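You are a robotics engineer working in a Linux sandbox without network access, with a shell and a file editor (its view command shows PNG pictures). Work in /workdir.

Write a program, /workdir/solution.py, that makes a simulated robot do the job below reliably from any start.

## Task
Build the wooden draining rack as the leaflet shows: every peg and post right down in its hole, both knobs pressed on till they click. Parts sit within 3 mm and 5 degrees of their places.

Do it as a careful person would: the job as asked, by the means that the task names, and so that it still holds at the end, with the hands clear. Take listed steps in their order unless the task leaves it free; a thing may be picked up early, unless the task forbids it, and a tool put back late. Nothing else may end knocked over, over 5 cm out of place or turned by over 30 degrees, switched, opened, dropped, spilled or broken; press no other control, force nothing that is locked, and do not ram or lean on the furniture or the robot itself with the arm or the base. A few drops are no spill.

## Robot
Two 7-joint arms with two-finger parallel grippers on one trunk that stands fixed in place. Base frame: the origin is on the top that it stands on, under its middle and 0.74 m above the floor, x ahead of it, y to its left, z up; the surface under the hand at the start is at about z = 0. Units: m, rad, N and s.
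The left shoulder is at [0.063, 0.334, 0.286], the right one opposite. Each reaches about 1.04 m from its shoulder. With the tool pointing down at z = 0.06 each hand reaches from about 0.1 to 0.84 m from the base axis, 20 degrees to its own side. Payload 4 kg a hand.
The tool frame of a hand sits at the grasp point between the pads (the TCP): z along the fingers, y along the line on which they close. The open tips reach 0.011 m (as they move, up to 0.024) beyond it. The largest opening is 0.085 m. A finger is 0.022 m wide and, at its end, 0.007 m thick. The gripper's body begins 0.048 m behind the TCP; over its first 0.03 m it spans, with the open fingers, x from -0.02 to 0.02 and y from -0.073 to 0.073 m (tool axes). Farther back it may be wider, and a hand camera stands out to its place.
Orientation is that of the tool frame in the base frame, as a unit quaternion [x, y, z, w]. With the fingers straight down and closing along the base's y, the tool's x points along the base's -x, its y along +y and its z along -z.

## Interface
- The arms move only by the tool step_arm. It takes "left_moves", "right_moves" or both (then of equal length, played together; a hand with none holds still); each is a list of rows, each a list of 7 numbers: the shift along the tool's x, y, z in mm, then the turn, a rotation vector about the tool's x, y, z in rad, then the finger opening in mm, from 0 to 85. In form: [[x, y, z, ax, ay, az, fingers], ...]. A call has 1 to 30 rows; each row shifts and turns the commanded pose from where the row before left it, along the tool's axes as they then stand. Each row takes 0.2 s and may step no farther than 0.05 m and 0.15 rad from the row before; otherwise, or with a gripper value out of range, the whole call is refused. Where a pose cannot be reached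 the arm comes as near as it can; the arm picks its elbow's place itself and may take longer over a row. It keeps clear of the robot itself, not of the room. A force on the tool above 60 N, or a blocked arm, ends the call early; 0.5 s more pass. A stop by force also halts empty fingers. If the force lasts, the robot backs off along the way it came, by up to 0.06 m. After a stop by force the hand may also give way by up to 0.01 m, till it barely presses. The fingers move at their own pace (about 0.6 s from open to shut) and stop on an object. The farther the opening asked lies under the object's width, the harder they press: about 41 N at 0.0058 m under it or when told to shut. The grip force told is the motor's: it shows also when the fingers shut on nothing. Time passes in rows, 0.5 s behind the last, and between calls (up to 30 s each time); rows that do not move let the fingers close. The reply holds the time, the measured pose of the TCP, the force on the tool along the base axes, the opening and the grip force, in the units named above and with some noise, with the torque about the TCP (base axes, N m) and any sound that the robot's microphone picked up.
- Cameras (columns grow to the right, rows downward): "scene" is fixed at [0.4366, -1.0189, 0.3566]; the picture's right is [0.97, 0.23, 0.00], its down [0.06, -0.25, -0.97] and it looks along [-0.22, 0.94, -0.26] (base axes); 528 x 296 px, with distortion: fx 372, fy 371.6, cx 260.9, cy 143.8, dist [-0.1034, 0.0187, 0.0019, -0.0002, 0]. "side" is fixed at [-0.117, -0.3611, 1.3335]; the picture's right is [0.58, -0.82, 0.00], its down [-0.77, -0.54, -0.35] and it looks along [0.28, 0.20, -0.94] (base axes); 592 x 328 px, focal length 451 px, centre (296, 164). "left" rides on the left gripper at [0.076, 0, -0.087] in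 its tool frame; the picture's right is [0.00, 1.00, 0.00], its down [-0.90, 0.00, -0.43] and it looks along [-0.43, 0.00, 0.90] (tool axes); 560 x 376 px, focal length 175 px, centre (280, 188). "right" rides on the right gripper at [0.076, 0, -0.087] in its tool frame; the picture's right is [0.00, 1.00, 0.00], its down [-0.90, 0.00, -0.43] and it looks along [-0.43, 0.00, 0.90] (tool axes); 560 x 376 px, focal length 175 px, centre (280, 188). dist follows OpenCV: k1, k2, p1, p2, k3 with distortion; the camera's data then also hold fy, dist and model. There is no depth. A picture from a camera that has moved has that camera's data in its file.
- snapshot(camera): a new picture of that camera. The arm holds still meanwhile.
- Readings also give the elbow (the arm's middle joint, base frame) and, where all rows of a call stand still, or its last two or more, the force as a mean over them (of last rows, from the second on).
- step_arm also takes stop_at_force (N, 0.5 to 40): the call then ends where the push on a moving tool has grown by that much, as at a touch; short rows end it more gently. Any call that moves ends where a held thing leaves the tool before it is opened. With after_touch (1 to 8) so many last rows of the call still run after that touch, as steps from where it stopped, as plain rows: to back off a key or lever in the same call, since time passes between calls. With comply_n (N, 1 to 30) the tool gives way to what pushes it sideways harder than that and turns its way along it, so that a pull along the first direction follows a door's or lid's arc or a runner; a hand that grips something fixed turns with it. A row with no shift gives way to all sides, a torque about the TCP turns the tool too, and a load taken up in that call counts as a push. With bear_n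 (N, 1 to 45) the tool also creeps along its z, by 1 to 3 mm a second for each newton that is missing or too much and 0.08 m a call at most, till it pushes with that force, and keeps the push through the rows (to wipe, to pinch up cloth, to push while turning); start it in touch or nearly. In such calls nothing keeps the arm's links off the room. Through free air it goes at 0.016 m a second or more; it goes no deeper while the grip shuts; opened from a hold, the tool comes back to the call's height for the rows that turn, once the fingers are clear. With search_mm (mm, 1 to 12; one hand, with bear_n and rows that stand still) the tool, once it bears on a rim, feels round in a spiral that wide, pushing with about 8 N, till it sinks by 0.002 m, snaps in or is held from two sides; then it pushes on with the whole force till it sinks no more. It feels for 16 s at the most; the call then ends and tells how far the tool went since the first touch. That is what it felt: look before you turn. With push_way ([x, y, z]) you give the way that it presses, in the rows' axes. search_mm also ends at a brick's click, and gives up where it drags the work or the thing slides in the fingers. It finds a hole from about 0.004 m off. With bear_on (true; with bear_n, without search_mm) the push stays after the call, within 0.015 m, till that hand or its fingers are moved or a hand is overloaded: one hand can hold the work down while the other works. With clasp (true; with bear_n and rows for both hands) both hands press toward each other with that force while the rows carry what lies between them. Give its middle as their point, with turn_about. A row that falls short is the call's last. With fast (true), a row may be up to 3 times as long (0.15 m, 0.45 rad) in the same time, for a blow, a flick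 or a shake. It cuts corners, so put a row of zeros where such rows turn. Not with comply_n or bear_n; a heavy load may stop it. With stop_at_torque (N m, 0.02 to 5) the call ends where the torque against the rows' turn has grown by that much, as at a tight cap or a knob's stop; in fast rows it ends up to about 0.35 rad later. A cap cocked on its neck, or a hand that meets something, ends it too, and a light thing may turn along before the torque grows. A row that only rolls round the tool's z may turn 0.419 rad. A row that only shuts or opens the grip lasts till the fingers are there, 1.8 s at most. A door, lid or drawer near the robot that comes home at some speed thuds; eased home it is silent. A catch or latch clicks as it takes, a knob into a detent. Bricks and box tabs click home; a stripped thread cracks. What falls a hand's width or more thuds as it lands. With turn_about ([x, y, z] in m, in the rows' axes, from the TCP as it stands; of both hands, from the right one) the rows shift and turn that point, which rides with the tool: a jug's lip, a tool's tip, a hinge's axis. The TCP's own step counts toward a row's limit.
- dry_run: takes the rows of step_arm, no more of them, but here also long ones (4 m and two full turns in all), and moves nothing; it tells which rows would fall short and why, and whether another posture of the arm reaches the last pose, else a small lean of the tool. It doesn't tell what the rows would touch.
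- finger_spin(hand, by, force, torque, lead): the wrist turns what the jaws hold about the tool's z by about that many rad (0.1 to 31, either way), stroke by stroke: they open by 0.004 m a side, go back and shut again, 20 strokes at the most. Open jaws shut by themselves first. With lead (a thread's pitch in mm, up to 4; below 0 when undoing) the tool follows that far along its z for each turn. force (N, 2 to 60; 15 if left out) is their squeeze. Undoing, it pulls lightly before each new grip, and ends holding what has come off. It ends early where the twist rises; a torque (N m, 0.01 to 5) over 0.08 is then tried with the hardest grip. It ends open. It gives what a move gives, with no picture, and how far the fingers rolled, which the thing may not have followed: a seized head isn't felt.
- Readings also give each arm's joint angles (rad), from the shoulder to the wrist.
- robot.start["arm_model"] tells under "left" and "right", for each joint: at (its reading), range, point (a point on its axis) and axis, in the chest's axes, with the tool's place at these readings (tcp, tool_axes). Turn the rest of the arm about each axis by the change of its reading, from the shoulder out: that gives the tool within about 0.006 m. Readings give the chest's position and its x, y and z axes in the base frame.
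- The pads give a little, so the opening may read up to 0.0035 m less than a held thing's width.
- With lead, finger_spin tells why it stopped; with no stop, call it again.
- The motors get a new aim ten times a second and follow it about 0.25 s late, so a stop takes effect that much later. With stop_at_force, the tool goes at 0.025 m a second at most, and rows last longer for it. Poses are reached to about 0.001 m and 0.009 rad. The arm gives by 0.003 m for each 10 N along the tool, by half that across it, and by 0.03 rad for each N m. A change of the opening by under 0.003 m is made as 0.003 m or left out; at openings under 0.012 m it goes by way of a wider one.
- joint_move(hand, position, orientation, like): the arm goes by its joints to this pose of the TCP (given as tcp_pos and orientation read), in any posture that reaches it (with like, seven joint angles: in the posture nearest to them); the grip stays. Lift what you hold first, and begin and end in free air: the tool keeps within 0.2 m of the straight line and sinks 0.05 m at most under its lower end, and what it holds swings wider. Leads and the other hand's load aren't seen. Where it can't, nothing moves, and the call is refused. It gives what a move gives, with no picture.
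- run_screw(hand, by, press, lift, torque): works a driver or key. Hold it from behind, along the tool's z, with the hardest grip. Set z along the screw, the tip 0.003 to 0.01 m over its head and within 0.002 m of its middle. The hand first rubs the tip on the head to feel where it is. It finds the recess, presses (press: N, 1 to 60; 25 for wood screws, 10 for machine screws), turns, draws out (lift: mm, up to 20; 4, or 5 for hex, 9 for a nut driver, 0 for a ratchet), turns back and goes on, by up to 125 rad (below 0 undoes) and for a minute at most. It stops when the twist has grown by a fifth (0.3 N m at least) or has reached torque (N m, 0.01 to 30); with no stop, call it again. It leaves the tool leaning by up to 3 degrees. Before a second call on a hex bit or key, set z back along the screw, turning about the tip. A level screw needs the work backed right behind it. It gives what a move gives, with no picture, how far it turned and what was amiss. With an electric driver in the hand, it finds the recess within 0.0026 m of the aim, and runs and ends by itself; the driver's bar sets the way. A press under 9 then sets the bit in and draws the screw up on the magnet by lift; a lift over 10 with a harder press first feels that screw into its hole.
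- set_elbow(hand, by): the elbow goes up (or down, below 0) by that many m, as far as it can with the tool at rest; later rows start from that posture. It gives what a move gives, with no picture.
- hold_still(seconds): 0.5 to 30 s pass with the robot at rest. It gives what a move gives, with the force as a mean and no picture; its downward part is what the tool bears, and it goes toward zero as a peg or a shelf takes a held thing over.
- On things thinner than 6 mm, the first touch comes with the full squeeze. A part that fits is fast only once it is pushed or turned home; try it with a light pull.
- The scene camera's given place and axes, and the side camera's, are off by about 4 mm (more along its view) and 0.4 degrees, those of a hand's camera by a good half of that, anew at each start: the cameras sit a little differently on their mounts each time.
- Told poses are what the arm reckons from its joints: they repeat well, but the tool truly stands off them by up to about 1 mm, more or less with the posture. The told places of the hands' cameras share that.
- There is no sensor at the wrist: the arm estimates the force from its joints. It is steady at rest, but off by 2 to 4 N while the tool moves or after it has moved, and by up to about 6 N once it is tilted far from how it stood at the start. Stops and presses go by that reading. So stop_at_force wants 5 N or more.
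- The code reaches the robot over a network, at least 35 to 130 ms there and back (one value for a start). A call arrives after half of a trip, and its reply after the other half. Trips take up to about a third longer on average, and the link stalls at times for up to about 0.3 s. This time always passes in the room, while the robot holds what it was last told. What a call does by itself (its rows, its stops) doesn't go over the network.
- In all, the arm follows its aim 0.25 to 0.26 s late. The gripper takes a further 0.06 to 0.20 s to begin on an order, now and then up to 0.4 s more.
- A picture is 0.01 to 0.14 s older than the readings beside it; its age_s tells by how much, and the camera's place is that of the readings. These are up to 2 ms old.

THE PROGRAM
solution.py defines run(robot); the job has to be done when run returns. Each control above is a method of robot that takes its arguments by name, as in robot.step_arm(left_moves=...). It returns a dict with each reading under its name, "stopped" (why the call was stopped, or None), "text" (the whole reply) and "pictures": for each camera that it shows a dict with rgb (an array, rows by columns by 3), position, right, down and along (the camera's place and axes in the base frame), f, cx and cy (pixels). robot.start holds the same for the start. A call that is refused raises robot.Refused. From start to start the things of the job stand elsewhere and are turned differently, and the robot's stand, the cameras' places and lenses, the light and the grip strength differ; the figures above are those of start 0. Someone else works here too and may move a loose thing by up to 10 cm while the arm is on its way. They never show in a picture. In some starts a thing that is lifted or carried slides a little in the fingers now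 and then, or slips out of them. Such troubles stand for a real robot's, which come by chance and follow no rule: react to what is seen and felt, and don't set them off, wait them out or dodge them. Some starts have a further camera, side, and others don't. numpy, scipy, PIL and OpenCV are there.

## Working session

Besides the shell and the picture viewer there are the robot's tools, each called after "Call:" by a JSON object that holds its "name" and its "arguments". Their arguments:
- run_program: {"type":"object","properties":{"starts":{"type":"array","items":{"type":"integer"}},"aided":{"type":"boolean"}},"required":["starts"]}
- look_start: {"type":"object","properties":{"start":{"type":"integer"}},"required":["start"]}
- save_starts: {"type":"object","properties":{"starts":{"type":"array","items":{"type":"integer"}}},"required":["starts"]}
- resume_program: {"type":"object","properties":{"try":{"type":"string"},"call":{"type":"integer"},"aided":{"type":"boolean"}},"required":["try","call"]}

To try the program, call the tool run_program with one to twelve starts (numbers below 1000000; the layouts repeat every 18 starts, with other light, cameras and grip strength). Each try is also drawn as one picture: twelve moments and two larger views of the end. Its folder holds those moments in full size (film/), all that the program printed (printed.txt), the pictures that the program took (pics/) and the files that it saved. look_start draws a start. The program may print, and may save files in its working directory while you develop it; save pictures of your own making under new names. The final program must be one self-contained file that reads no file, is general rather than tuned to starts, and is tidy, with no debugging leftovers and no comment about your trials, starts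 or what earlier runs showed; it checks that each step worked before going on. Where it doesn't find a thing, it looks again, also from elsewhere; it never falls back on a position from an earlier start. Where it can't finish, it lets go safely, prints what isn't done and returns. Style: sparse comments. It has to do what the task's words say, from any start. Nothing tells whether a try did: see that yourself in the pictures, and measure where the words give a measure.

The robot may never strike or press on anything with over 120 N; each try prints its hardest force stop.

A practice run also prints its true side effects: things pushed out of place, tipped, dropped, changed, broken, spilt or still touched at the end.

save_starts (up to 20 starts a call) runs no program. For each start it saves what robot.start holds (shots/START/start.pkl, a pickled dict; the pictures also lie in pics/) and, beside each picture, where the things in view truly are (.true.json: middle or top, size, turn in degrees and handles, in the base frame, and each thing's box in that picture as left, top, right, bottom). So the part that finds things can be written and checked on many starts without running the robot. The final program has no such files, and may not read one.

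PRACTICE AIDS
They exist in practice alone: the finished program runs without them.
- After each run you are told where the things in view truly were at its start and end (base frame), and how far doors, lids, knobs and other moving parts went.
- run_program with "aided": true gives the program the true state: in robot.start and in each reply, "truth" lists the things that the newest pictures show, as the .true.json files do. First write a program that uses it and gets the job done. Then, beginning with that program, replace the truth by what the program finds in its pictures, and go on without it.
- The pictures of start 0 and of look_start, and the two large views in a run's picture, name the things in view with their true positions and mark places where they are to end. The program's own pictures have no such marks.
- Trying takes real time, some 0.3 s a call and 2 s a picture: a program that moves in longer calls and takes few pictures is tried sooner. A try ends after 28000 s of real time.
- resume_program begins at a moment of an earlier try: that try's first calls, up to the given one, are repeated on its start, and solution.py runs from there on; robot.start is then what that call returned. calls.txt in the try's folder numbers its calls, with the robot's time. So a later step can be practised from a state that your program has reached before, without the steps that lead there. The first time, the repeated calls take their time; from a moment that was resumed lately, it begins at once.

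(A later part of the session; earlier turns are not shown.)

```bash
cd /workdir && cat src/g_job.py
```

```text
# ---------------------------------------------------------------- the job

TILTS = {PEG: (0.15, 0.3, 0.0, 0.45, -0.15, 0.6), POST: (0.0, 0.15, 0.3, -0.15, 0.45),
         KNOB: (0.0, 0.15, -0.15, 0.3, -0.3, 0.45, -0.45, 0.6, -0.6, 0.7, -0.7),
         POT: (0.0, 0.15, -0.15, 0.3, -0.3, 0.45, 0.6), BAR: (-0.3, -0.45)}
TAMPS = {KNOB: (38, 45), POT: (12,)}
POKES = [(0, 0)] * 2 + [r * heading(a + 580 * r) for r in (0.0018, 0.0036) for a in (0, 2.1, 4.2)]


def foot_in_hand(kind, tilt, along):
    """Where a part's foot lies in the tool frame when it is held upright, this far along from its middle."""
    low = (finger_reach(kind.width) - kind.pinch) * np.cos(tilt) + 0.011 * abs(np.sin(tilt))
    return kind.pinch * UP - np.array([along, 0, max(kind.grip, low + 0.003)]) @ frame(0.0, tilt)


def over_rim(foot):
    return lift(foot, max(foot[2], BASE[2]) + HOVER)


@dataclasses.dataclass
class Grasp:
    cost: float
    arm: Arm
    opening: float
    pick: np.ndarray
    put: np.ndarray


class Job(Tidier):
    def __init__(self, robot):
        super().__init__(robot)
        knob_level = RAIL_LEVEL + RAIL[2]
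        self.steps = ([(POST, self.plug, lift(hole, HOLE_FLOOR)) for hole in POST_HOLES]
                      + [(BAR, self.fit_rail, lift(np.mean(POST_HOLES, 0), RAIL_LEVEL))]
                      + [(KNOB, self.fit_knob, lift(hole, knob_level)) for hole in POST_HOLES]
                      + [(PEG, self.plug, lift(hole, HOLE_FLOOR)) for hole in PEG_HOLES]
                      + [(POT, self.plug, lift(POT_HOLE, HOLE_FLOOR))])
        self.doubted, self.bound, self.proud = [], None, None

    # ---- picking up

    def grasps(self, part, seat):
        """Ways to bring the part's foot to the seat."""
        kind, relief, options = part.kind, self.bench.relief(part), []
        for arm, (rank, tilt), along in itertools.product(self.arms, enumerate(TILTS[kind]),
                                                          (0.012, 0.045) if kind is BAR else (0.0,)):
            offset = foot_in_hand(kind, tilt, along)
            puts = self.stances(arm, relief, kind.loose, offset, tilt, seat, self.headings(part, self.bench.base),
                                mark=over_rim(seat))
            for opening in (kind.opening, kind.width + 0.008):
                picks = self.stances(arm, relief, opening, offset, tilt, part.origin, self.headings(part, part),
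                                     mark=over_rim(part.origin))
                extra = 0.35 * rank + 0.7 * (arm is not self.active) + 60 * along + 300 * (kind.opening - opening)
                options += [Grasp(a + b + extra, arm, opening, pick, put)
                            for a, pick in picks for b, put in puts if a < 30]
        return options

    def headings(self, part, stand):
        return stand.pose[2] + np.array([0, np.pi]) if part.kind is BAR else None

    def hover(self, part, pose):
        return raised(pose, part.top + 0.047 - pose[2])

    def approach(self, part, seat):
        """A grasp with which an arm can take the part to the seat, and the path to above the part."""
        options, relief = self.grasps(part, seat), self.bench.relief(part)
        for _ in range(min(len(options), 30)):
            options.sort(key=lambda o: o.cost)
            grasp = options.pop(0)
            arm, pick, put = grasp.arm, grasp.pick, grasp.put
            note('plan', part.kind.name, grasp.cost, arm.name, grasp.opening, pick, put)
            path = self.way(arm, self.hover(part, pick), grasp.opening, [pick])
            if path is not None:
                cargo = (part.at(part.kind.cloud) - pick[:3]) @ frame(*pick[3:])
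                for onward in relief.routes(arm, pick, raised(put, 0.04), part.kind.width, cargo)[:3]:
                    if arm.can(dense([*path, pick, *onward, put])):
                        return grasp, path
            for other in options:
                unlike = norm(other.pick - pick if path is None else other.put - put)
                other.cost += 3 * (other.arm is arm and unlike < 0.35)
        return None, None

    def pick(self, part, seat):
        """Picks up an upright part so that it can go to the seat, and tells whether a hand could."""
        grasp, path = self.approach(part, seat)
        if grasp is None:
            return False
        arm, pick, before = grasp.arm, grasp.pick, part.pose
        stand = self.bench.holder if part in self.bench.holder.riders else None if part in self.bench.rods else part
        self.fly(arm, path, grasp.opening, stand)
        if stand:
            self.sight(arm, stand)
        swing = wrap(part.pose[2] - before[2])
        pick = np.r_[part.origin[:2] + turn(pick[:2] - before[:2], swing), pick[2], pick[3] + swing, pick[4]]
        arm.follow([np.r_[pick[:2], arm.tcp[2], pick[3:]]])
        if arm.shift(pick[:3] - arm.tcp, stop_at_force=8):
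            raise Trouble('the hand met something on its way to the %s' % part.kind.name, stand or part, part)
        self.grip(arm, part, grasp.opening)
        arm.shift(0.025 * UP, 0.01)
        return True

    # ---- putting in

    def deliver(self, arm, spot, height):
        """Carries the held part upright to a height over a spot given in the base's frame."""
        part, base = arm.load, self.bench.base
        offset, up = arm.hold[0], arm.hold[1][:, 2]
        for _, put in self.stances(arm, self.bench.relief(part), part.kind.loose, offset, np.arctan2(-up[0], -up[2]),
                                   base.at(spot), self.headings(part, base), 5, mark=over_rim(base.at(spot))):
            path = self.way(arm, raised(put, height - spot[2]), then=[put])
            if path is not None:
                return self.fly(arm, path, watch=base)
        raise Trouble('the %s cannot be brought to its place' % part.kind.name, part)

    def nudge(self, arm, target):
        """Brings the foot of the held part to the target, and tells whether it met something on the way."""
        for _ in range(5):
            miss = target - arm.load.origin
            if norm(miss[:2]) < 0.0005 and abs(miss[2]) < 0.002:
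                break
            if arm.shift(miss * (1, 1, abs(miss[2]) > 0.002), stop_at_force=8):
                return True
        return False

    def gauge(self, arm, view, *reaches):
        """Corrects where the held part's foot is; a long part is taken to have swung about the pinch."""
        part = arm.load
        view = view.close_up() if part.kind is KNOB else self.bench.past_riders(view, part)
        for reach in reaches:
            move, agree = trace(view, part, reach, high=0.025)
            note('   gauge', move * 1000, agree)
            if agree > 0.5:
                if part.kind is not KNOB:
                    swing = np.cross(UP, -move) @ arm.axes[:, 1] / (arm.tcp - part.origin)[2]
                    part.axes = Rotation.from_rotvec(swing * arm.axes[:, 1]).as_matrix() @ part.axes
                part.origin = part.origin + move
                arm.carry(part)
                return

    def lower(self, arm, depth, force, pace=0.004):
        """Lowers the held part's foot to the depth, and tells whether it met something before."""
        return arm.shift((depth - arm.load.origin[2]) * UP, pace, stop_at_force=force)

    def touched(self, arm, level):
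        """The held part's foot has met a face at this level, which shows how low it hangs."""
        arm.load.origin = lift(arm.load.origin, level - 0.0005)
        arm.carry(arm.load)

    def is_home(self, part, excess):
        if part.kind is KNOB:
            return excess > -0.008 and any('snap' in arm.heard for arm in self.arms)
        return abs(excess) < 0.003

    def release(self, arm, spot):
        """Lets go of the part at its spot on the base, and notes if it may not be right down."""
        part, base = arm.load, self.bench.base
        note('RESULT', part.kind.name, (part.origin - base.at(spot)) * 1000)
        self.proud = None if self.is_home(part, part.origin[2] - spot[2]) else part
        arm.carry(None)
        part.origin, part.axes = base.at(spot), base.axes
        base.riders.append(part)
        arm.grip(part.kind.loose)
        arm.shift((self.hover(part, arm.pose) - arm.pose)[:3])
        if not self.bench.shows([self.sight(arm, base)], part):
            raise Trouble('the %s has not stayed in its place' % part.kind.name, part)

    def tamp(self, part, force):
        """Presses on a fitted part's top with shut fingers, and tells how much too high that stands."""
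        relief, tip = self.bench.relief(part), finger_reach(0.0) * UP
        top = np.array([0, -0.026 * (part.kind is POT), part.kind.height])
        options = [(cost + 20 * abs(tilt) + (arm is not self.active), arm, pose)
                   for arm, tilt in itertools.product(self.arms, (0.0, 0.15, -0.15, 0.3))
                   for cost, pose in self.stances(arm, relief, 0.0, tip, tilt, part.at(top))]
        for _, arm, pose in sorted(options, key=lambda o: o[0]):
            path = self.way(arm, raised(pose, 0.03), then=[pose])
            if path is not None:
                break
        else:
            raise Trouble('no hand can press on the %s' % part.kind.name)
        self.fly(arm, path, 0.0, self.bench.base)
        self.sight(arm, self.bench.base)
        arm.shift(part.at(top) + 0.01 * UP - arm.tcp - arm.axes @ tip, stop_at_force=8)
        if arm.shift((part.top - 0.01 - (arm.tcp + arm.axes @ tip)[2]) * UP, 0.003, stop_at_force=8):
            arm.press(force, 6)
        excess = (arm.tcp + arm.axes @ tip)[2] - part.top
        note('RESULT tamp', part.kind.name, excess * 1000, 'snap' in arm.heard)
        arm.shift(0.03 * UP)
        return excess

    def drive_home(self, part):
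        home = any(self.is_home(part, self.tamp(part, force)) for force in TAMPS.get(part.kind, (25,)))
        self.proud = None
        if not home:
            self.bench.base.riders.remove(part)
            raise Trouble('the %s is not right down' % part.kind.name, part)

    def enter(self, arm, spot, offset, insist):
        """One try at getting the held part's foot into its hole. It pushes on where the foot is in the chamfer."""
        part, base, rim = arm.load, self.bench.base, BASE[2]
        self.gauge(arm, self.sight(arm, base), 0.006)
        if self.nudge(arm, base.at(lift(spot, rim + HOVER))):
            self.touched(arm, rim)
            self.nudge(arm, lift(part.origin, rim + HOVER))
        self.gauge(arm, arm.look(), 0.006, 0.015)
        if part.lean > 0.04:
            return False
        self.nudge(arm, base.at(lift(spot[:2] + offset, rim + 0.004)))
        if self.lower(arm, rim - 0.006, 7, 0.002) and part.origin[2] > rim - 0.0009 and not insist:
            self.touched(arm, rim)
        elif self.lower(arm, spot[2] - 0.006, 14) and part.origin[2] > rim - 0.007:
            arm.press(14, search_mm=2)
        note('   lowered', offset, (part.origin - base.at(spot)) * 1000)
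        return part.origin[2] < rim - 0.007

    def plug(self, arm, spot):
        part = arm.load
        self.deliver(arm, spot, BASE[2] + SIGHT)
        for count, offset in enumerate(POKES):
            if self.enter(arm, spot, offset, count == 1):
                break
            arm.shift((BASE[2] + SIGHT - part.origin[2]) * UP, 0.015)
            if part.lean > 0.04:
                self.deliver(arm, spot, BASE[2] + SIGHT)
        else:
            raise Trouble('the %s does not go into its hole' % part.kind.name, part)
        arm.press(20)
        self.release(arm, spot)

    def fit_rail(self, arm, spot):
        rail, base = arm.load, self.bench.base
        top = HOLE_FLOOR + POST.height
        self.deliver(arm, spot, top + 0.02)
        for _ in range(3):
            self.nudge(arm, base.at(lift(spot, top + HOVER) + (0, 0.035, 0)))
            view = self.sight(arm, self.bench.base)
            pose, agree = Shape(RAIL, RAIL_BORES, 0.6, rail.origin[2]).fit(view, rail.pose, 0.005, 0.024)
            note('   rail', (pose - rail.pose) * 1000, agree)
            if agree > 0.4:
                rail.put(pose)
                arm.carry(rail)
            for _ in range(3):
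                swing = wrap(2 * (base.pose[2] - rail.pose[2])) / 2
                if abs(swing) > 0.0015:
                    arm.follow([arm.pose + [0, 0, 0, swing, 0]])
            self.nudge(arm, base.at(lift(spot, top + 0.004)))
            self.lower(arm, spot[2] - 0.012, 12)
            note('   lowered', 0, (rail.origin - base.at(spot)) * 1000)
            if rail.origin[2] > spot[2] + 0.008:
                arm.press(12, search_mm=4)
            if abs(rail.origin[2] - spot[2]) < 0.008:
                break
            arm.shift((top + HOVER - rail.origin[2]) * UP, 0.01)
        else:
            raise Trouble('the rail does not go onto the posts', rail)
        arm.press(15)
        self.release(arm, spot)

    def fit_knob(self, arm, spot):
        knob, top = arm.load, HOLE_FLOOR + POST.height
        self.deliver(arm, spot, top + 0.018)
        for each in self.arms:
            each.heard = ''
        for _ in range(3):
            self.gauge(arm, self.sight(arm, self.bench.base), 0.005, 0.012)
            self.nudge(arm, self.bench.base.at(lift(spot, top + 0.003)))
            self.lower(arm, spot[2] - 0.008, 10)
            note('   lowered', 0, (knob.origin - self.bench.base.at(spot)) * 1000)
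            if knob.origin[2] > top - 0.004:
                arm.press(12, search_mm=3)
            if knob.origin[2] < top - 0.004:
                break
            arm.shift((top + 0.018 - knob.origin[2]) * UP)
        else:
            raise Trouble('the knob does not go onto its post', knob)
        arm.press(30, 6)
        self.release(arm, spot)

    # ---- the order of work

    def to_do(self):
        base = self.bench.base
        return [s for s in self.steps if not any(norm(p.origin - base.at(s[2])) < 0.005 for p in base.riders)]

    def clear_up_doubt(self, part):
        """Looks for the part afresh; one that is in a hand is set down first."""
        bench = self.bench
        for arm in self.arms:
            if arm.load is part:
                self.set_down(arm)
        stand = next((s for s in (bench.base, bench.holder) if part in s.riders), None)
        before = part.origin, part.axes
        seats = [bench.base.at(spot) for kind, _, spot in self.to_do()[:1] if kind is part.kind]
        self.seek(part, self.doubted, seats + [part.origin] * bool(stand))
        if stand and norm(part.origin - before[0]) < 0.004 and part.lean < 0.05:
            part.origin, part.axes = before
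        elif stand:
            stand.riders.remove(part)
        bench.confirmed.append(part)

    def survey(self):
        """Checks from above where the loose parts are."""
        views = sum(self.overlook(OUTLOOKS[0]).values(), [])
        self.doubted += self.bench.find_all(views, self.held() + self.bench.astray()) + self.bench.astray()
        self.doubted = [p for p in self.doubted if p not in self.held()]

    def advance(self, kind, method, spot):
        """Fits the next part, or does one thing toward that."""
        bench = self.bench
        spare = [p for p in bench.others(*bench.base.riders) if p.kind is kind]
        part = (self.held() + bench.astray() + sorted(spare, key=lambda p: p in bench.holder.riders))[0]
        if part in self.held() and (part.kind is not kind or part is not self.bound):
            self.doubted.append(part)
        elif part in self.held() or part.kind is kind and part.lean < 0.05 and self.pick(part, bench.base.at(spot)):
            self.bound = part
            method(next(arm for arm in self.arms if arm.load), spot)
            bench.confirmed = []
        else:
            self.bound = None
            self.doubted.append(self.tidy(part))

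    def inspect(self):
        bench = self.bench
        views = self.peer(bench.base.origin, 0.08, 0.27)
        bench.stayed(views, bench.base)
        self.doubted += [p for p in bench.base.riders if p not in bench.confirmed and not bench.shows(views, p)]
        return not self.doubted

    def build(self):
        self.prepare()
        setbacks, shaken, fewest = 0, False, len(self.steps)
        for _ in range(80):
            try:
                if shaken:
                    self.survey()
                    self.inspect()
                    shaken = False
                while self.doubted:
                    self.clear_up_doubt(self.doubted[0])
                    self.doubted = [p for p in self.doubted if p is not self.doubted[0]]
                if self.proud in self.bench.base.riders:
                    self.drive_home(self.proud)
                elif self.to_do():
                    self.advance(*self.to_do()[0])
                elif self.inspect():
                    return
            except Trouble as trouble:
                print('Looking again:', trouble)
                note('TROUBLE', trouble)
                setbacks += 1
                if setbacks > 9:
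                    break
                self.doubted += trouble.parts
                shaken = not any(p in self.held() for p in trouble.parts) or setbacks % 2 == 0
            if len(self.to_do()) < fewest:
                setbacks, fewest = 0, len(self.to_do())
        raise Lost('too much went wrong')

    def withdraw(self):
        for arm in self.arms:
            if arm.load:
                with contextlib.suppress(Trouble):
                    self.set_down(arm)
            if arm.load:
                self.let_go(arm)
        if self.active:
            self.park(self.active)


def run(robot):
    job = Job(robot)
    try:
        job.build()
    except (Lost, Trouble, robot.Refused) as reason:
        left = [kind.name for kind, _, _ in job.to_do()]
        print('Not done (%s). Still to do: %s.' % (reason, ', '.join(left + ['the last check'])))
    with contextlib.suppress(Trouble, robot.Refused):
        job.withdraw()
```

```bash
cd /workdir && cat src/c_arm.py src/e_move.py
```

```text
# ---------------------------------------------------------------- moving

class Trouble(Exception):
    """A step went wrong in a way that calls for a fresh look: at the parts named, or else at everything."""

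    def __init__(self, text, *parts):
        super().__init__(text)
        self.parts = parts


class Shortfall(Trouble):
    """An arm could not follow its path, though nothing was in its way."""


class Lost(Exception):
    """The job cannot be finished."""


class Arm:
    """One arm. A pose is (x, y, z, psi, tilt); psi is not wrapped, so it tells how the wrist is wound."""

    UPPER, FORE, HAND = 0.4208, 0.3143, 0.3095

    def __init__(self, robot, name):
        self.robot, self.name = robot, name
        self.side = 1 if name == 'left' else -1
        self.shoulder = lift(robot.start['arm_model'][name]['point'][0], 0.0) + robot.start['chest position']
        self.mount = np.zeros(6)
        self.load = self.hold = None
        self.opening = 0.085
        self.heard, self.snags = '', []
        self.unwind(robot.start)

    def unwind(self, reply):
        self.read(reply)
        near = self.bearing(self.pose) - self.side * reply[self.name + '_joint angles'][6]
        self.pose[3] = near + wrap(self.pose[3] - near)

    def read(self, reply, psi=0.0):
        self.tcp = np.array(reply[self.name + '_tcp_pos'], float)
        self.axes = Rotation.from_quat(reply[self.name + '_orientation']).as_matrix()
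        self.gap = reply[self.name + '_finger_gap']
        self.elbow_height = reply[self.name + '_elbow'][2]
        self.stopped = reply.get('stopped')
        self.heard += reply['text']
        a = self.axes
        self.pose = np.r_[self.tcp, psi + wrap(np.arctan2(a[0, 1], -a[1, 1]) - psi), np.arctan2(-a[2, 0], -a[2, 2])]
        if self.load:
            self.load.origin, self.load.axes = self.tcp + a @ self.hold[0], a @ self.hold[1]

    def carry(self, part):
        self.load = part
        if part:
            self.hold = self.axes.T @ (part.origin - self.tcp), self.axes.T @ part.axes

    def cargo(self):
        """Points of the held part in the tool frame."""
        return self.load.kind.cloud @ self.hold[1].T + self.hold[0] if self.load else NOTHING

    def look(self):
        picture = self.robot.snapshot(camera=self.name)['pictures'][self.name]
        return View(picture, self.gap, self.mount)

    def wrist(self, pose):
        return pose[..., :3] - self.HAND * pointing(pose[..., 3], pose[..., 4]) - self.shoulder

    def bearing(self, pose):
        w = self.wrist(pose)
        return np.arctan2(w[..., 1], w[..., 0])

    def elbow(self, pose):
        """Where the elbow is, from the shoulder, when it is up."""
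        span = norm(self.wrist(pose))[..., None]
        line = self.wrist(pose) / span
        across = UP - line * line[..., 2:]
        along = (self.UPPER ** 2 - self.FORE ** 2 + span ** 2) / (2 * span)
        return along * line + np.sqrt(np.maximum(self.UPPER ** 2 - along ** 2, 0)) * across / norm(across)[..., None]

    def limbs(self, poses):
        """For each pose, points on the underside of the upper arm and the forearm."""
        elbow, wrist, t = self.elbow(poses)[:, None], self.wrist(poses)[:, None], np.linspace(0, 1, 7)[:, None]
        axis = self.shoulder + np.concatenate([elbow * (0.4 + 0.6 * t), elbow + (wrist - elbow) * t], 1)
        return np.concatenate([axis + offset for offset in box((-0.025, 0.025), (-0.025, 0.025), (-0.05,))], 1)

    def raise_elbow(self):
        if (self.shoulder + self.elbow(self.pose))[2] - self.elbow_height > 0.09:
            self.unwind(self.robot.set_elbow(hand=self.name, by=0.4))
            note('   elbow', self.name, self.elbow_height)

    def posture(self, pose):
        """With the elbow up: the span from shoulder to wrist, and the wrist's bend, skew and roll."""
        w, tool = self.wrist(pose), pointing(pose[..., 3], pose[..., 4])
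        fore = (w - self.elbow(pose)) / self.FORE
        cosine = (fore * tool).sum(-1)
        out = fore - tool * cosine[..., None]
        skew = wrap(np.arctan2(out[..., 1], out[..., 0]) - self.bearing(pose))
        return norm(w), np.arccos(np.clip(cosine, -1, 1)), abs(skew), abs(pose[..., 3] - self.bearing(pose) - skew)

    def strain(self, pose):
        """How near a pose is to the arm's limits, or to where it fell short before: 0 is easy, 100 out of reach."""
        span, bend, skew, roll = self.posture(pose)
        across = (self.shoulder * (1, -1, 0))[:2]
        other = np.minimum(norm(pose[..., :2] - across), norm((self.wrist(pose) + self.shoulder)[..., :2] - across))
        snagged = sum((norm((pose - p)[..., :2]) < 0.03) * (1 + (norm((pose - p)[..., 3:]) < 0.5)) for p in self.snags)
        soft = (3 * step(-span, -0.29, -0.25) + 3 * step(span, 0.64, 0.72) + 3 * step(roll, 2.3, 2.9)
                + 2 * step(skew, 0.5, 1.5) + 2 * step(-bend, -0.4, -0.1) + 3 * step(bend, 1.6, 2.0)
                + 8 * step(-other, -0.22, -0.1) + 5 * snagged)
        return soft + 100 * ((span < 0.25) | (span > 0.722) | (roll > 2.9) | (bend > 2.0))

    def rows(self, path, opening):
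        rows, p, axes = [], self.tcp, self.axes
        for pose in path:
            new = frame(*pose[3:])
            rows.append(np.r_[axes.T @ (pose[:3] - p) * 1000, Rotation.from_matrix(axes.T @ new).as_rotvec(),
                              opening * 1000].tolist())
            p, axes = pose[:3], new
        return rows

    def can(self, path):
        """Asks the robot whether it can follow the path."""
        path = np.array([self.pose, *path])
        index, keep = np.arange(len(path)), [0, len(path) - 1]
        while len(keep) < 31:
            line = np.stack([np.interp(index, keep, c) for c in path[keep].T], 1)
            nearest = abs(path[:, None, 3] - path[keep, 3]) + 9 * (abs(index[:, None] - keep) > 12)
            off = norm((path - line) * (1, 1, 1, 0.1, 0.2)) + 0.02 * (nearest.min(1) > 0.5)
            if off.max() < 0.003:
                break
            keep = sorted(keep + [off.argmax()])
        try:
            reply = self.robot.dry_run(**{self.name + '_moves': self.rows(path[keep[1:]], self.opening)})
        except self.robot.Refused:
            note('refused')
            return False
        note('   dry', self.name, len(keep), reply['text'][:250])
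        return 'fall short' not in reply['text']

    def send(self, rows, psi, **how):
        reply = self.robot.step_arm(**{self.name + '_moves': rows}, **how)
        self.read(reply, psi)
        note_move(self, reply, rows, how)
        if self.load and self.gap < self.load.kind.width - 0.006:
            part, self.load = self.load, None
            self.unwind(self.robot.hold_still(seconds=3))
            raise Trouble('the %s slipped out of the fingers' % part.kind.name, part)
        return reply

    def follow(self, path, opening=None, **how):
        """Goes through the poses, and tells whether it arrived."""
        self.opening = self.opening if opening is None else opening
        path = dense([self.pose, *path])
        for leg in np.array_split(path, -(-len(path) // 30)):
            reply = self.send(self.rows(leg, self.opening), leg[-1, 3], **how)
            if reply['stopped'] or norm(self.tcp - leg[-1, :3]) > 0.008 or abs(self.pose - leg[-1]).max() > 0.04:
                self.unwind(reply)
                return False
        return True

    def swing(self, pose):
        """Goes to a pose high above the table by the joints, into the posture with the elbow up."""
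        bearing = self.bearing(pose)
        like = [-bearing, 0.0, 0.0, 1.55, 0.0, 1.6, self.side * (bearing - pose[3])]
        with contextlib.suppress(self.robot.Refused):
            self.unwind(self.robot.joint_move(hand=self.name, position=pose[:3].tolist(), like=like,
                                              orientation=Rotation.from_matrix(frame(*pose[3:])).as_quat().tolist()))
        note('swing', self.name, self.pose)
        return norm(self.tcp - pose[:3]) < 0.02

    def shift(self, by, pace=0.04, **how):
        """Moves straight without turning, and tells whether something stopped it."""
        aim, n = self.tcp + by, int(norm(by) / pace) + 1
        row = [*(self.axes.T @ by * 1000 / n), 0.0, 0.0, 0.0, self.opening * 1000]
        if 'out of reach' in self.send([row] * n, self.pose[3], **how)['text'] and norm(self.tcp - aim) > 0.012:
            self.snags.append(self.pose)
            raise Shortfall('the %s arm fell short' % self.name)
        return bool(self.stopped)

    def grip(self, opening):
        self.opening = opening
        self.send([[0.0] * 6 + [opening * 1000]] * 2, self.pose[3])

    def press(self, force, rows=3, **how):
        """Bears straight down."""
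        return self.send([[0.0] * 6 + [self.opening * 1000]] * rows, self.pose[3], bear_n=force,
                         push_way=(-self.axes[2]).tolist(), **how)


def dense(path):
    """The poses of a path, after its first, in steps that a row can take."""
    poses = []
    for a, b in zip(path, path[1:]):
        n = max(norm(b[:3] - a[:3]) / 0.04, norm(b[3:] - a[3:]) / 0.135)
        if n > 1e-4 or not poses:
            poses += list(np.linspace(a, b, int(n) + 2)[1:])
    return np.array(poses)


def raised(pose, by):
    return pose + [0, 0, by, 0, 0]


def spread(points, poses):
    """Points given about the TCP at psi = 0, set at each of the poses."""
    xy = turn(points[:, :2], poses[:, 3:4]) + poses[:, None, :2]
    return np.concatenate([xy, points[:, 2:] + poses[:, None, 2:3]], -1)


class Relief:
    """The heights of all that stands in the way, widened by several margins; the widest assumes the worst.

    A roof is a slab that the hand may pass under.
    """

    MARGINS = {0.002: 30.0, 0.004: 4.0, 0.008: 1.5, 0.014: 0.7, 0.022: 0.3}

    def __init__(self, likely, worst, roof=None):
        self.maps, self.roof = {}, roof
        for margin in self.MARGINS:
            wide = cv2.dilate(likely if margin < 0.02 else worst, FINE.disc(margin))
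            self.maps[margin] = np.where(wide > 0, wide + margin, -1.0)

    def hand(self, gap, tilt):
        return (gripper_shell if self.roof else gripper_underside)(round(gap, 3), round(tilt, 2))

    def depths(self, points, *margins):
        """For each margin, how deep the points lie in something."""
        index, beside = FINE.index(points), np.inf
        if self.roof:
            half = np.ptp(self.roof.kind.corners, axis=0) / 2
            beside = (abs((points - self.roof.middle) @ self.roof.axes) - half).max(-1)
        return [np.maximum(self.maps[m][index] - points[..., 2], m - beside) for m in margins]

    def overlap(self, points, margin):
        return self.depths(points, margin)[0].max(-1)

    def crowding(self, points):
        inside = [(depth > 0).sum(-1) for depth in self.depths(points, *self.MARGINS)]
        return sum(w * (n > 0) for w, n in zip(self.MARGINS.values(), inside)) + inside[0] + 0.01 * inside[-1]

    def route(self, arm, start, goal, opening, load, via):
        """Up, round the shoulder over everything, and down. The load's points are in the tool frame."""
        ends = np.array([start, goal])
        knots = np.c_[norm(arm.wrist(ends)[:, :2]), arm.bearing(ends), ends[:, 3:]]
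        if via:
            middle = knots[0] + np.array([[0.15], [0.85]]) * (knots[1] - knots[0])
            middle[:, 0], middle[:, 3] = via, 0
            knots = np.insert(knots, 1, middle, 0)
        counts = norm(np.diff(knots, axis=0) * (33, 33 * knots[:, 0].max(), 7.5, 7.5)).astype(int) + 2
        line = np.vstack([knots[:1]] + [np.linspace(a, b, n)[1:] for a, b, n in zip(knots, knots[1:], counts)])
        back = arm.shoulder + arm.HAND * pointing(line[:, 2], line[:, 3])
        poses = np.c_[back[:, :2] + line[:, :1] * heading(line[:, 1]), np.zeros(len(line)), line[:, 2:]]
        needed, lowest = [], []
        for pose in poses:
            points = np.vstack([gripper_underside(round(opening, 2), round(pose[4], 1)),
                                load @ frame(0.0, pose[4]).T])
            needed.append(self.overlap(spread(points, pose[None]), 0.022)[0])
            lowest.append(points[:, 2].min())
        levels = np.arange(0, 0.5, 0.01)
        span, bend, _, _ = arm.posture(poses[:, None] + levels[:, None] * np.eye(5)[2])
        ceiling = (levels * ((span < 0.7) & (bend < 1.85))).max(1)
        floor = ((levels + 0.01) * (span < 0.255)).max(1)
        cruise = 0.07 - np.array(lowest) if len(load) else np.maximum(0.2 - np.array(lowest), ends[:, 2].max())
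        z = np.max([ndimage.maximum_filter1d(needed, 3), np.minimum(cruise, ceiling), floor], 0)
        z[[0, -1]] = np.maximum(z[[0, -1]], ends[:, 2])
        poses[:, 2] = np.minimum(np.maximum.accumulate(z), np.maximum.accumulate(z[::-1])[::-1])
        return dense([start, *poses, goal])

    def routes(self, arm, start, goal, opening, load):
        """Several ways there, the easiest first."""
        def effort(path):
            strain = arm.strain(path)
            return strain.max() + 0.05 * strain.sum() + 0.1 * len(path) + 100 * (path[:, 2].max() > 0.47)
        paths = [self.route(arm, start, goal, opening, load, via) for via in (None, 0.42, 0.54, 0.32)]
        return sorted(paths, key=effort)


# ---------------------------------------------------------------- getting about and looking round

OUTLOOKS = [[(0.30, 0.42, 0.36, 0, 0.15), (0.30, 0.15, 0.36, 0, 0.15),
             (0.30, 0.02, 0.36, -1.57, 0), (0.33, 0.22, 0.36, -2.9, 0)],
            [(0.22, 0.56, 0.36, 1.2, 0), (0.40, 0.30, 0.38, 0, 0), (0.24, 0.10, 0.34, -2.6, 0)]]

SURE = 0.07


class Mover:
    """The two arms at the bench; one works while the other waits at the side."""

    def __init__(self, robot):
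        self.arms = [Arm(robot, name) for name in ('right', 'left')]
        self.bench = Bench(self.arms)
        self.active = None

    def held(self):
        return [arm.load for arm in self.arms if arm.load]

    def way(self, arm, goal, opening=0.0, then=()):
        """A path to the goal that the arm can follow and go on from, or None. The other arm makes room."""
        if self.active not in (None, arm):
            self.park(self.active)
        arm.raise_elbow()
        relief, opening = self.bench.relief(arm.load), max(opening, arm.opening, arm.gap)
        paths = relief.routes(arm, arm.pose, goal, opening, arm.cargo())
        return next((p for p in paths if arm.can(dense([*p, *then]))), None)

    def fly(self, arm, path, opening=None, watch=None, detours=2):
        """Follows the path; comes down gently, and only if the watched part is still in its place."""
        self.active = arm
        aloft = np.argmax(norm((path - path[-1]) * (1, 1, 0, 1, 1)) < 1e-6) + 1
        for leg in np.array_split(path[:aloft], aloft // 20 + 1):
            if not arm.follow(leg, opening):
                if arm.stopped:
                    raise Trouble('the %s arm met something' % arm.name)
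                path = self.way(arm, path[-1]) if detours else None
                if path is None:
                    raise Shortfall('the %s arm fell short' % arm.name)
                return self.fly(arm, path, opening, watch, detours - 1)
            arm.raise_elbow()
        if watch:
            self.sight(arm, watch)
        if arm.tcp[2] > path[-1, 2] + 0.003:
            self.creep(arm, path[-1], 12)

    def creep(self, arm, pose, force=8):
        """Goes straight to the pose's place, which should be free."""
        if arm.shift(pose[:3] - arm.tcp, stop_at_force=force):
            raise Trouble('the %s hand met something' % arm.name)

    def sight(self, arm, part):
        view = arm.look()
        if not self.bench.sight(view, part):
            raise Trouble('the %s is not where it was' % part.kind.name, part)
        return view

    def travel(self, arm, goal, opening=None):
        """Goes to the goal if it can, and tells whether it did."""
        path = self.way(arm, np.array(goal, float), opening or 0.0)
        with contextlib.suppress(Shortfall):
            if path is not None:
                self.fly(arm, path, opening)
                return True
        return False

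    def park(self, arm):
        rest = np.r_[arm.shoulder[:2] + (0.12, 0.31 * arm.side), 0.40, 1.2 * arm.side, 0.0]
        self.active = arm
        if not self.travel(arm, rest):
            arm.follow([raised(arm.pose, max(0.38 - arm.tcp[2], 0))])
            if arm.tcp[2] < 0.27 or not arm.swing(rest):
                raise Trouble('the %s arm cannot get out of the way' % arm.name)
        self.active = None

    def stances(self, arm, relief, opening, offset, tilt, target, psi=None, count=2, cargo=NOTHING, mark=None):
        """The best few hand poses, unlike each other, that put a point of the tool frame at the target.

        The cargo, in the tool frame, needs room too; the mark should be in the camera's view.
        """
        bearing, axes = arm.bearing(np.r_[target, 0, 0]), frame(0.0, tilt)
        psi = bearing + (np.arange(-3.1, 3.11, 0.1) if psi is None else wrap(np.asarray(psi) - bearing))
        poses = np.c_[np.tile(target, (len(psi), 1)), psi, np.full(len(psi), tilt)]
        poses[:, :3] = spread(-(axes @ offset)[None], poses)[:, 0]
        cost = (np.maximum(arm.strain(poses), arm.strain(raised(poses, 0.05))) + 0.1 * abs(psi - bearing)
                + relief.crowding(spread(np.vstack([relief.hand(opening, tilt), cargo @ axes.T]), poses))
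                + 30 * (relief.overlap(arm.limbs(poses), 0.014) > 0))
        if mark is not None:
            line = mark + np.linspace(0.15, 1, 18)[:, None] * (spread((axes @ CAMERA)[None], poses) - mark)
            cost += 9 * (relief.overlap(line, 0.004) > 0)
        best = []
        while len(best) < count and cost.min() < 100:
            k = cost.argmin()
            best.append((cost[k], poses[k]))
            cost[abs(psi - psi[k]) < 0.8] = np.inf
        return best

    def circle(self, arm, point, aside, height):
        """Views of a point from three sides."""
        relief, opening = self.bench.relief(arm.load), None if arm.load else 0.085
        bearing, views = arm.bearing(np.r_[point, 0, 0]), []
        for psi in bearing + np.array([2.0, 0.0, -2.0]) * np.copysign(1, arm.pose[3] - bearing):
            pose = np.r_[point[:2] + aside * heading(psi), height, psi, 0.0]
            pose[0] = max(pose[0], 0.22 if height > 0.2 else 0.1)
            out = arm.wrist(pose)[:2]
            pose[:2] += out / norm(out) * max(0.29 - norm(out), 0)
            hand = np.vstack([relief.hand(0.085, 0.0), arm.cargo() @ frame(0.0).T])
            pose[0] -= max(spread(hand, pose[None])[..., 0].max() + 0.035 - self.bench.wall, 0)
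            pose = raised(pose, max(relief.overlap(spread(hand, pose[None]), 0.022)[0], 0))
            if self.travel(arm, pose, opening):
                views.append(arm.look().without(self.held(), 3))
        return views

    def peer(self, point, aside, height):
        """Such views, by the arm that is best placed for them and if need be by the other too."""
        views = []
        for arm in sorted(self.arms, key=lambda a: a.strain(np.r_[point[:2], height, a.bearing(np.r_[point, 0, 0]), 0])
                          + 4 * (a is not self.active) - 200 * bool(a.load)):
            if len(views) < 3 - bool(self.held()):
                views += self.circle(arm, point, aside, height)
        return views

    def overlook(self, poses):
        """Each arm's views from these places, which are given for the left one."""
        views = {arm: [] for arm in self.arms}
        for arm in sorted(self.arms, key=lambda a: a is not self.active):
            for pose in poses:
                if self.travel(arm, np.multiply(pose, (1, arm.side, 1, arm.side, 1))):
                    views[arm].append(arm.look().without(self.held(), 3))
        return views

    def prepare(self):
        """Finds the parts, and the error of each hand's camera on its mount."""
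        bench, views = self.bench, {arm: [] for arm in self.arms}
        for arm in self.arms:
            arm.follow([raised(arm.pose, max(0.38 - arm.tcp[2], 0))], 0.085)
        for arm in sorted(self.arms, key=lambda a: -a.side * a.tcp[1]):
            self.park(arm)
        for poses in OUTLOOKS:
            views = {arm: views[arm] + more for arm, more in self.overlook(poses).items()}
            every = sum(views.values(), [])
            missed = bench.find_all(every, [])
            if not missed:
                break
        else:
            raise Trouble('cannot find the ' + ' and the '.join(p.kind.name for p in missed))
        bench.map_clutter(every)
        for arm in self.arms[::-1]:
            close = self.circle(arm, bench.base.origin, 0.0, 0.22)
            arm.mount, pose = calibrate(close, bench.base.pose, arm.mount)
            note('cal', arm.name, len(close), arm.mount * 1000, pose)
            bench.base.put(pose)
            views[arm] += close
            for view in views[arm]:
                view.remount(arm.mount)
        bench.find_all(every, [])
        bench.remember(every)
        bench.map_clutter(sum(views.values(), []))

    def seek(self, part, doubted, seats):
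        """Finds a part that may have been moved or have fallen: from near its last place, then from elsewhere."""
        bench, known = self.bench, self.bench.others(part, *doubted)
        loose = [p for p in known if p not in (bench.base, bench.holder)]
        if part not in bench.base.riders + bench.holder.riders:
            part.origin = part.origin - UP * (part.at(part.kind.corners)[:, 2].min())
        last, checked, best = part.middle, [], (0.0, None, [])
        views = self.peer(last, 0.06, 0.27)
        for poses, reach in zip([[], *OUTLOOKS], (0.35, 0.6, 1.0)):
            views += sum(self.overlook(poses).values(), [])
            if part in (bench.base, bench.holder):
                if bench.stayed(views, part) or bench.find(views, part, [p for p in known if p not in part.riders]):
                    return
                continue
            leads, fresh = bench.hunt(views, part.kind, loose, last, reach, seats), []
            for score, pose in sorted(leads, key=lambda lead: -lead[0] / (1 + 3 * norm(lead[1][:3] - last)))[:3]:
                if best[0] < SURE and score > 0.02 and all(norm(pose[:3] - place) > 0.03 for place in checked):
                    checked.append(pose[:3])
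                    part.lay(pose)
                    fresh += self.peer(pose[:3], 0.04, part.top + 0.05)
                    near = bench.nearest(views + fresh, pose[:3])[:6]
                    close = [(*lead, near) for lead in bench.hunt(near, part.kind, loose, pose[:3], 0.07, seats)]
                    best = max([best] + close, key=lambda lead: lead[0])
            if best[0] > SURE:
                break
            views = fresh or views
        score, pose, views = best
        if score < 0.6 * SURE:
            raise Lost('cannot find the %s' % part.kind.name)
        part.lay(orient_knob([v.without(loose) for v in views], pose) if part.kind is KNOB else pose)
```

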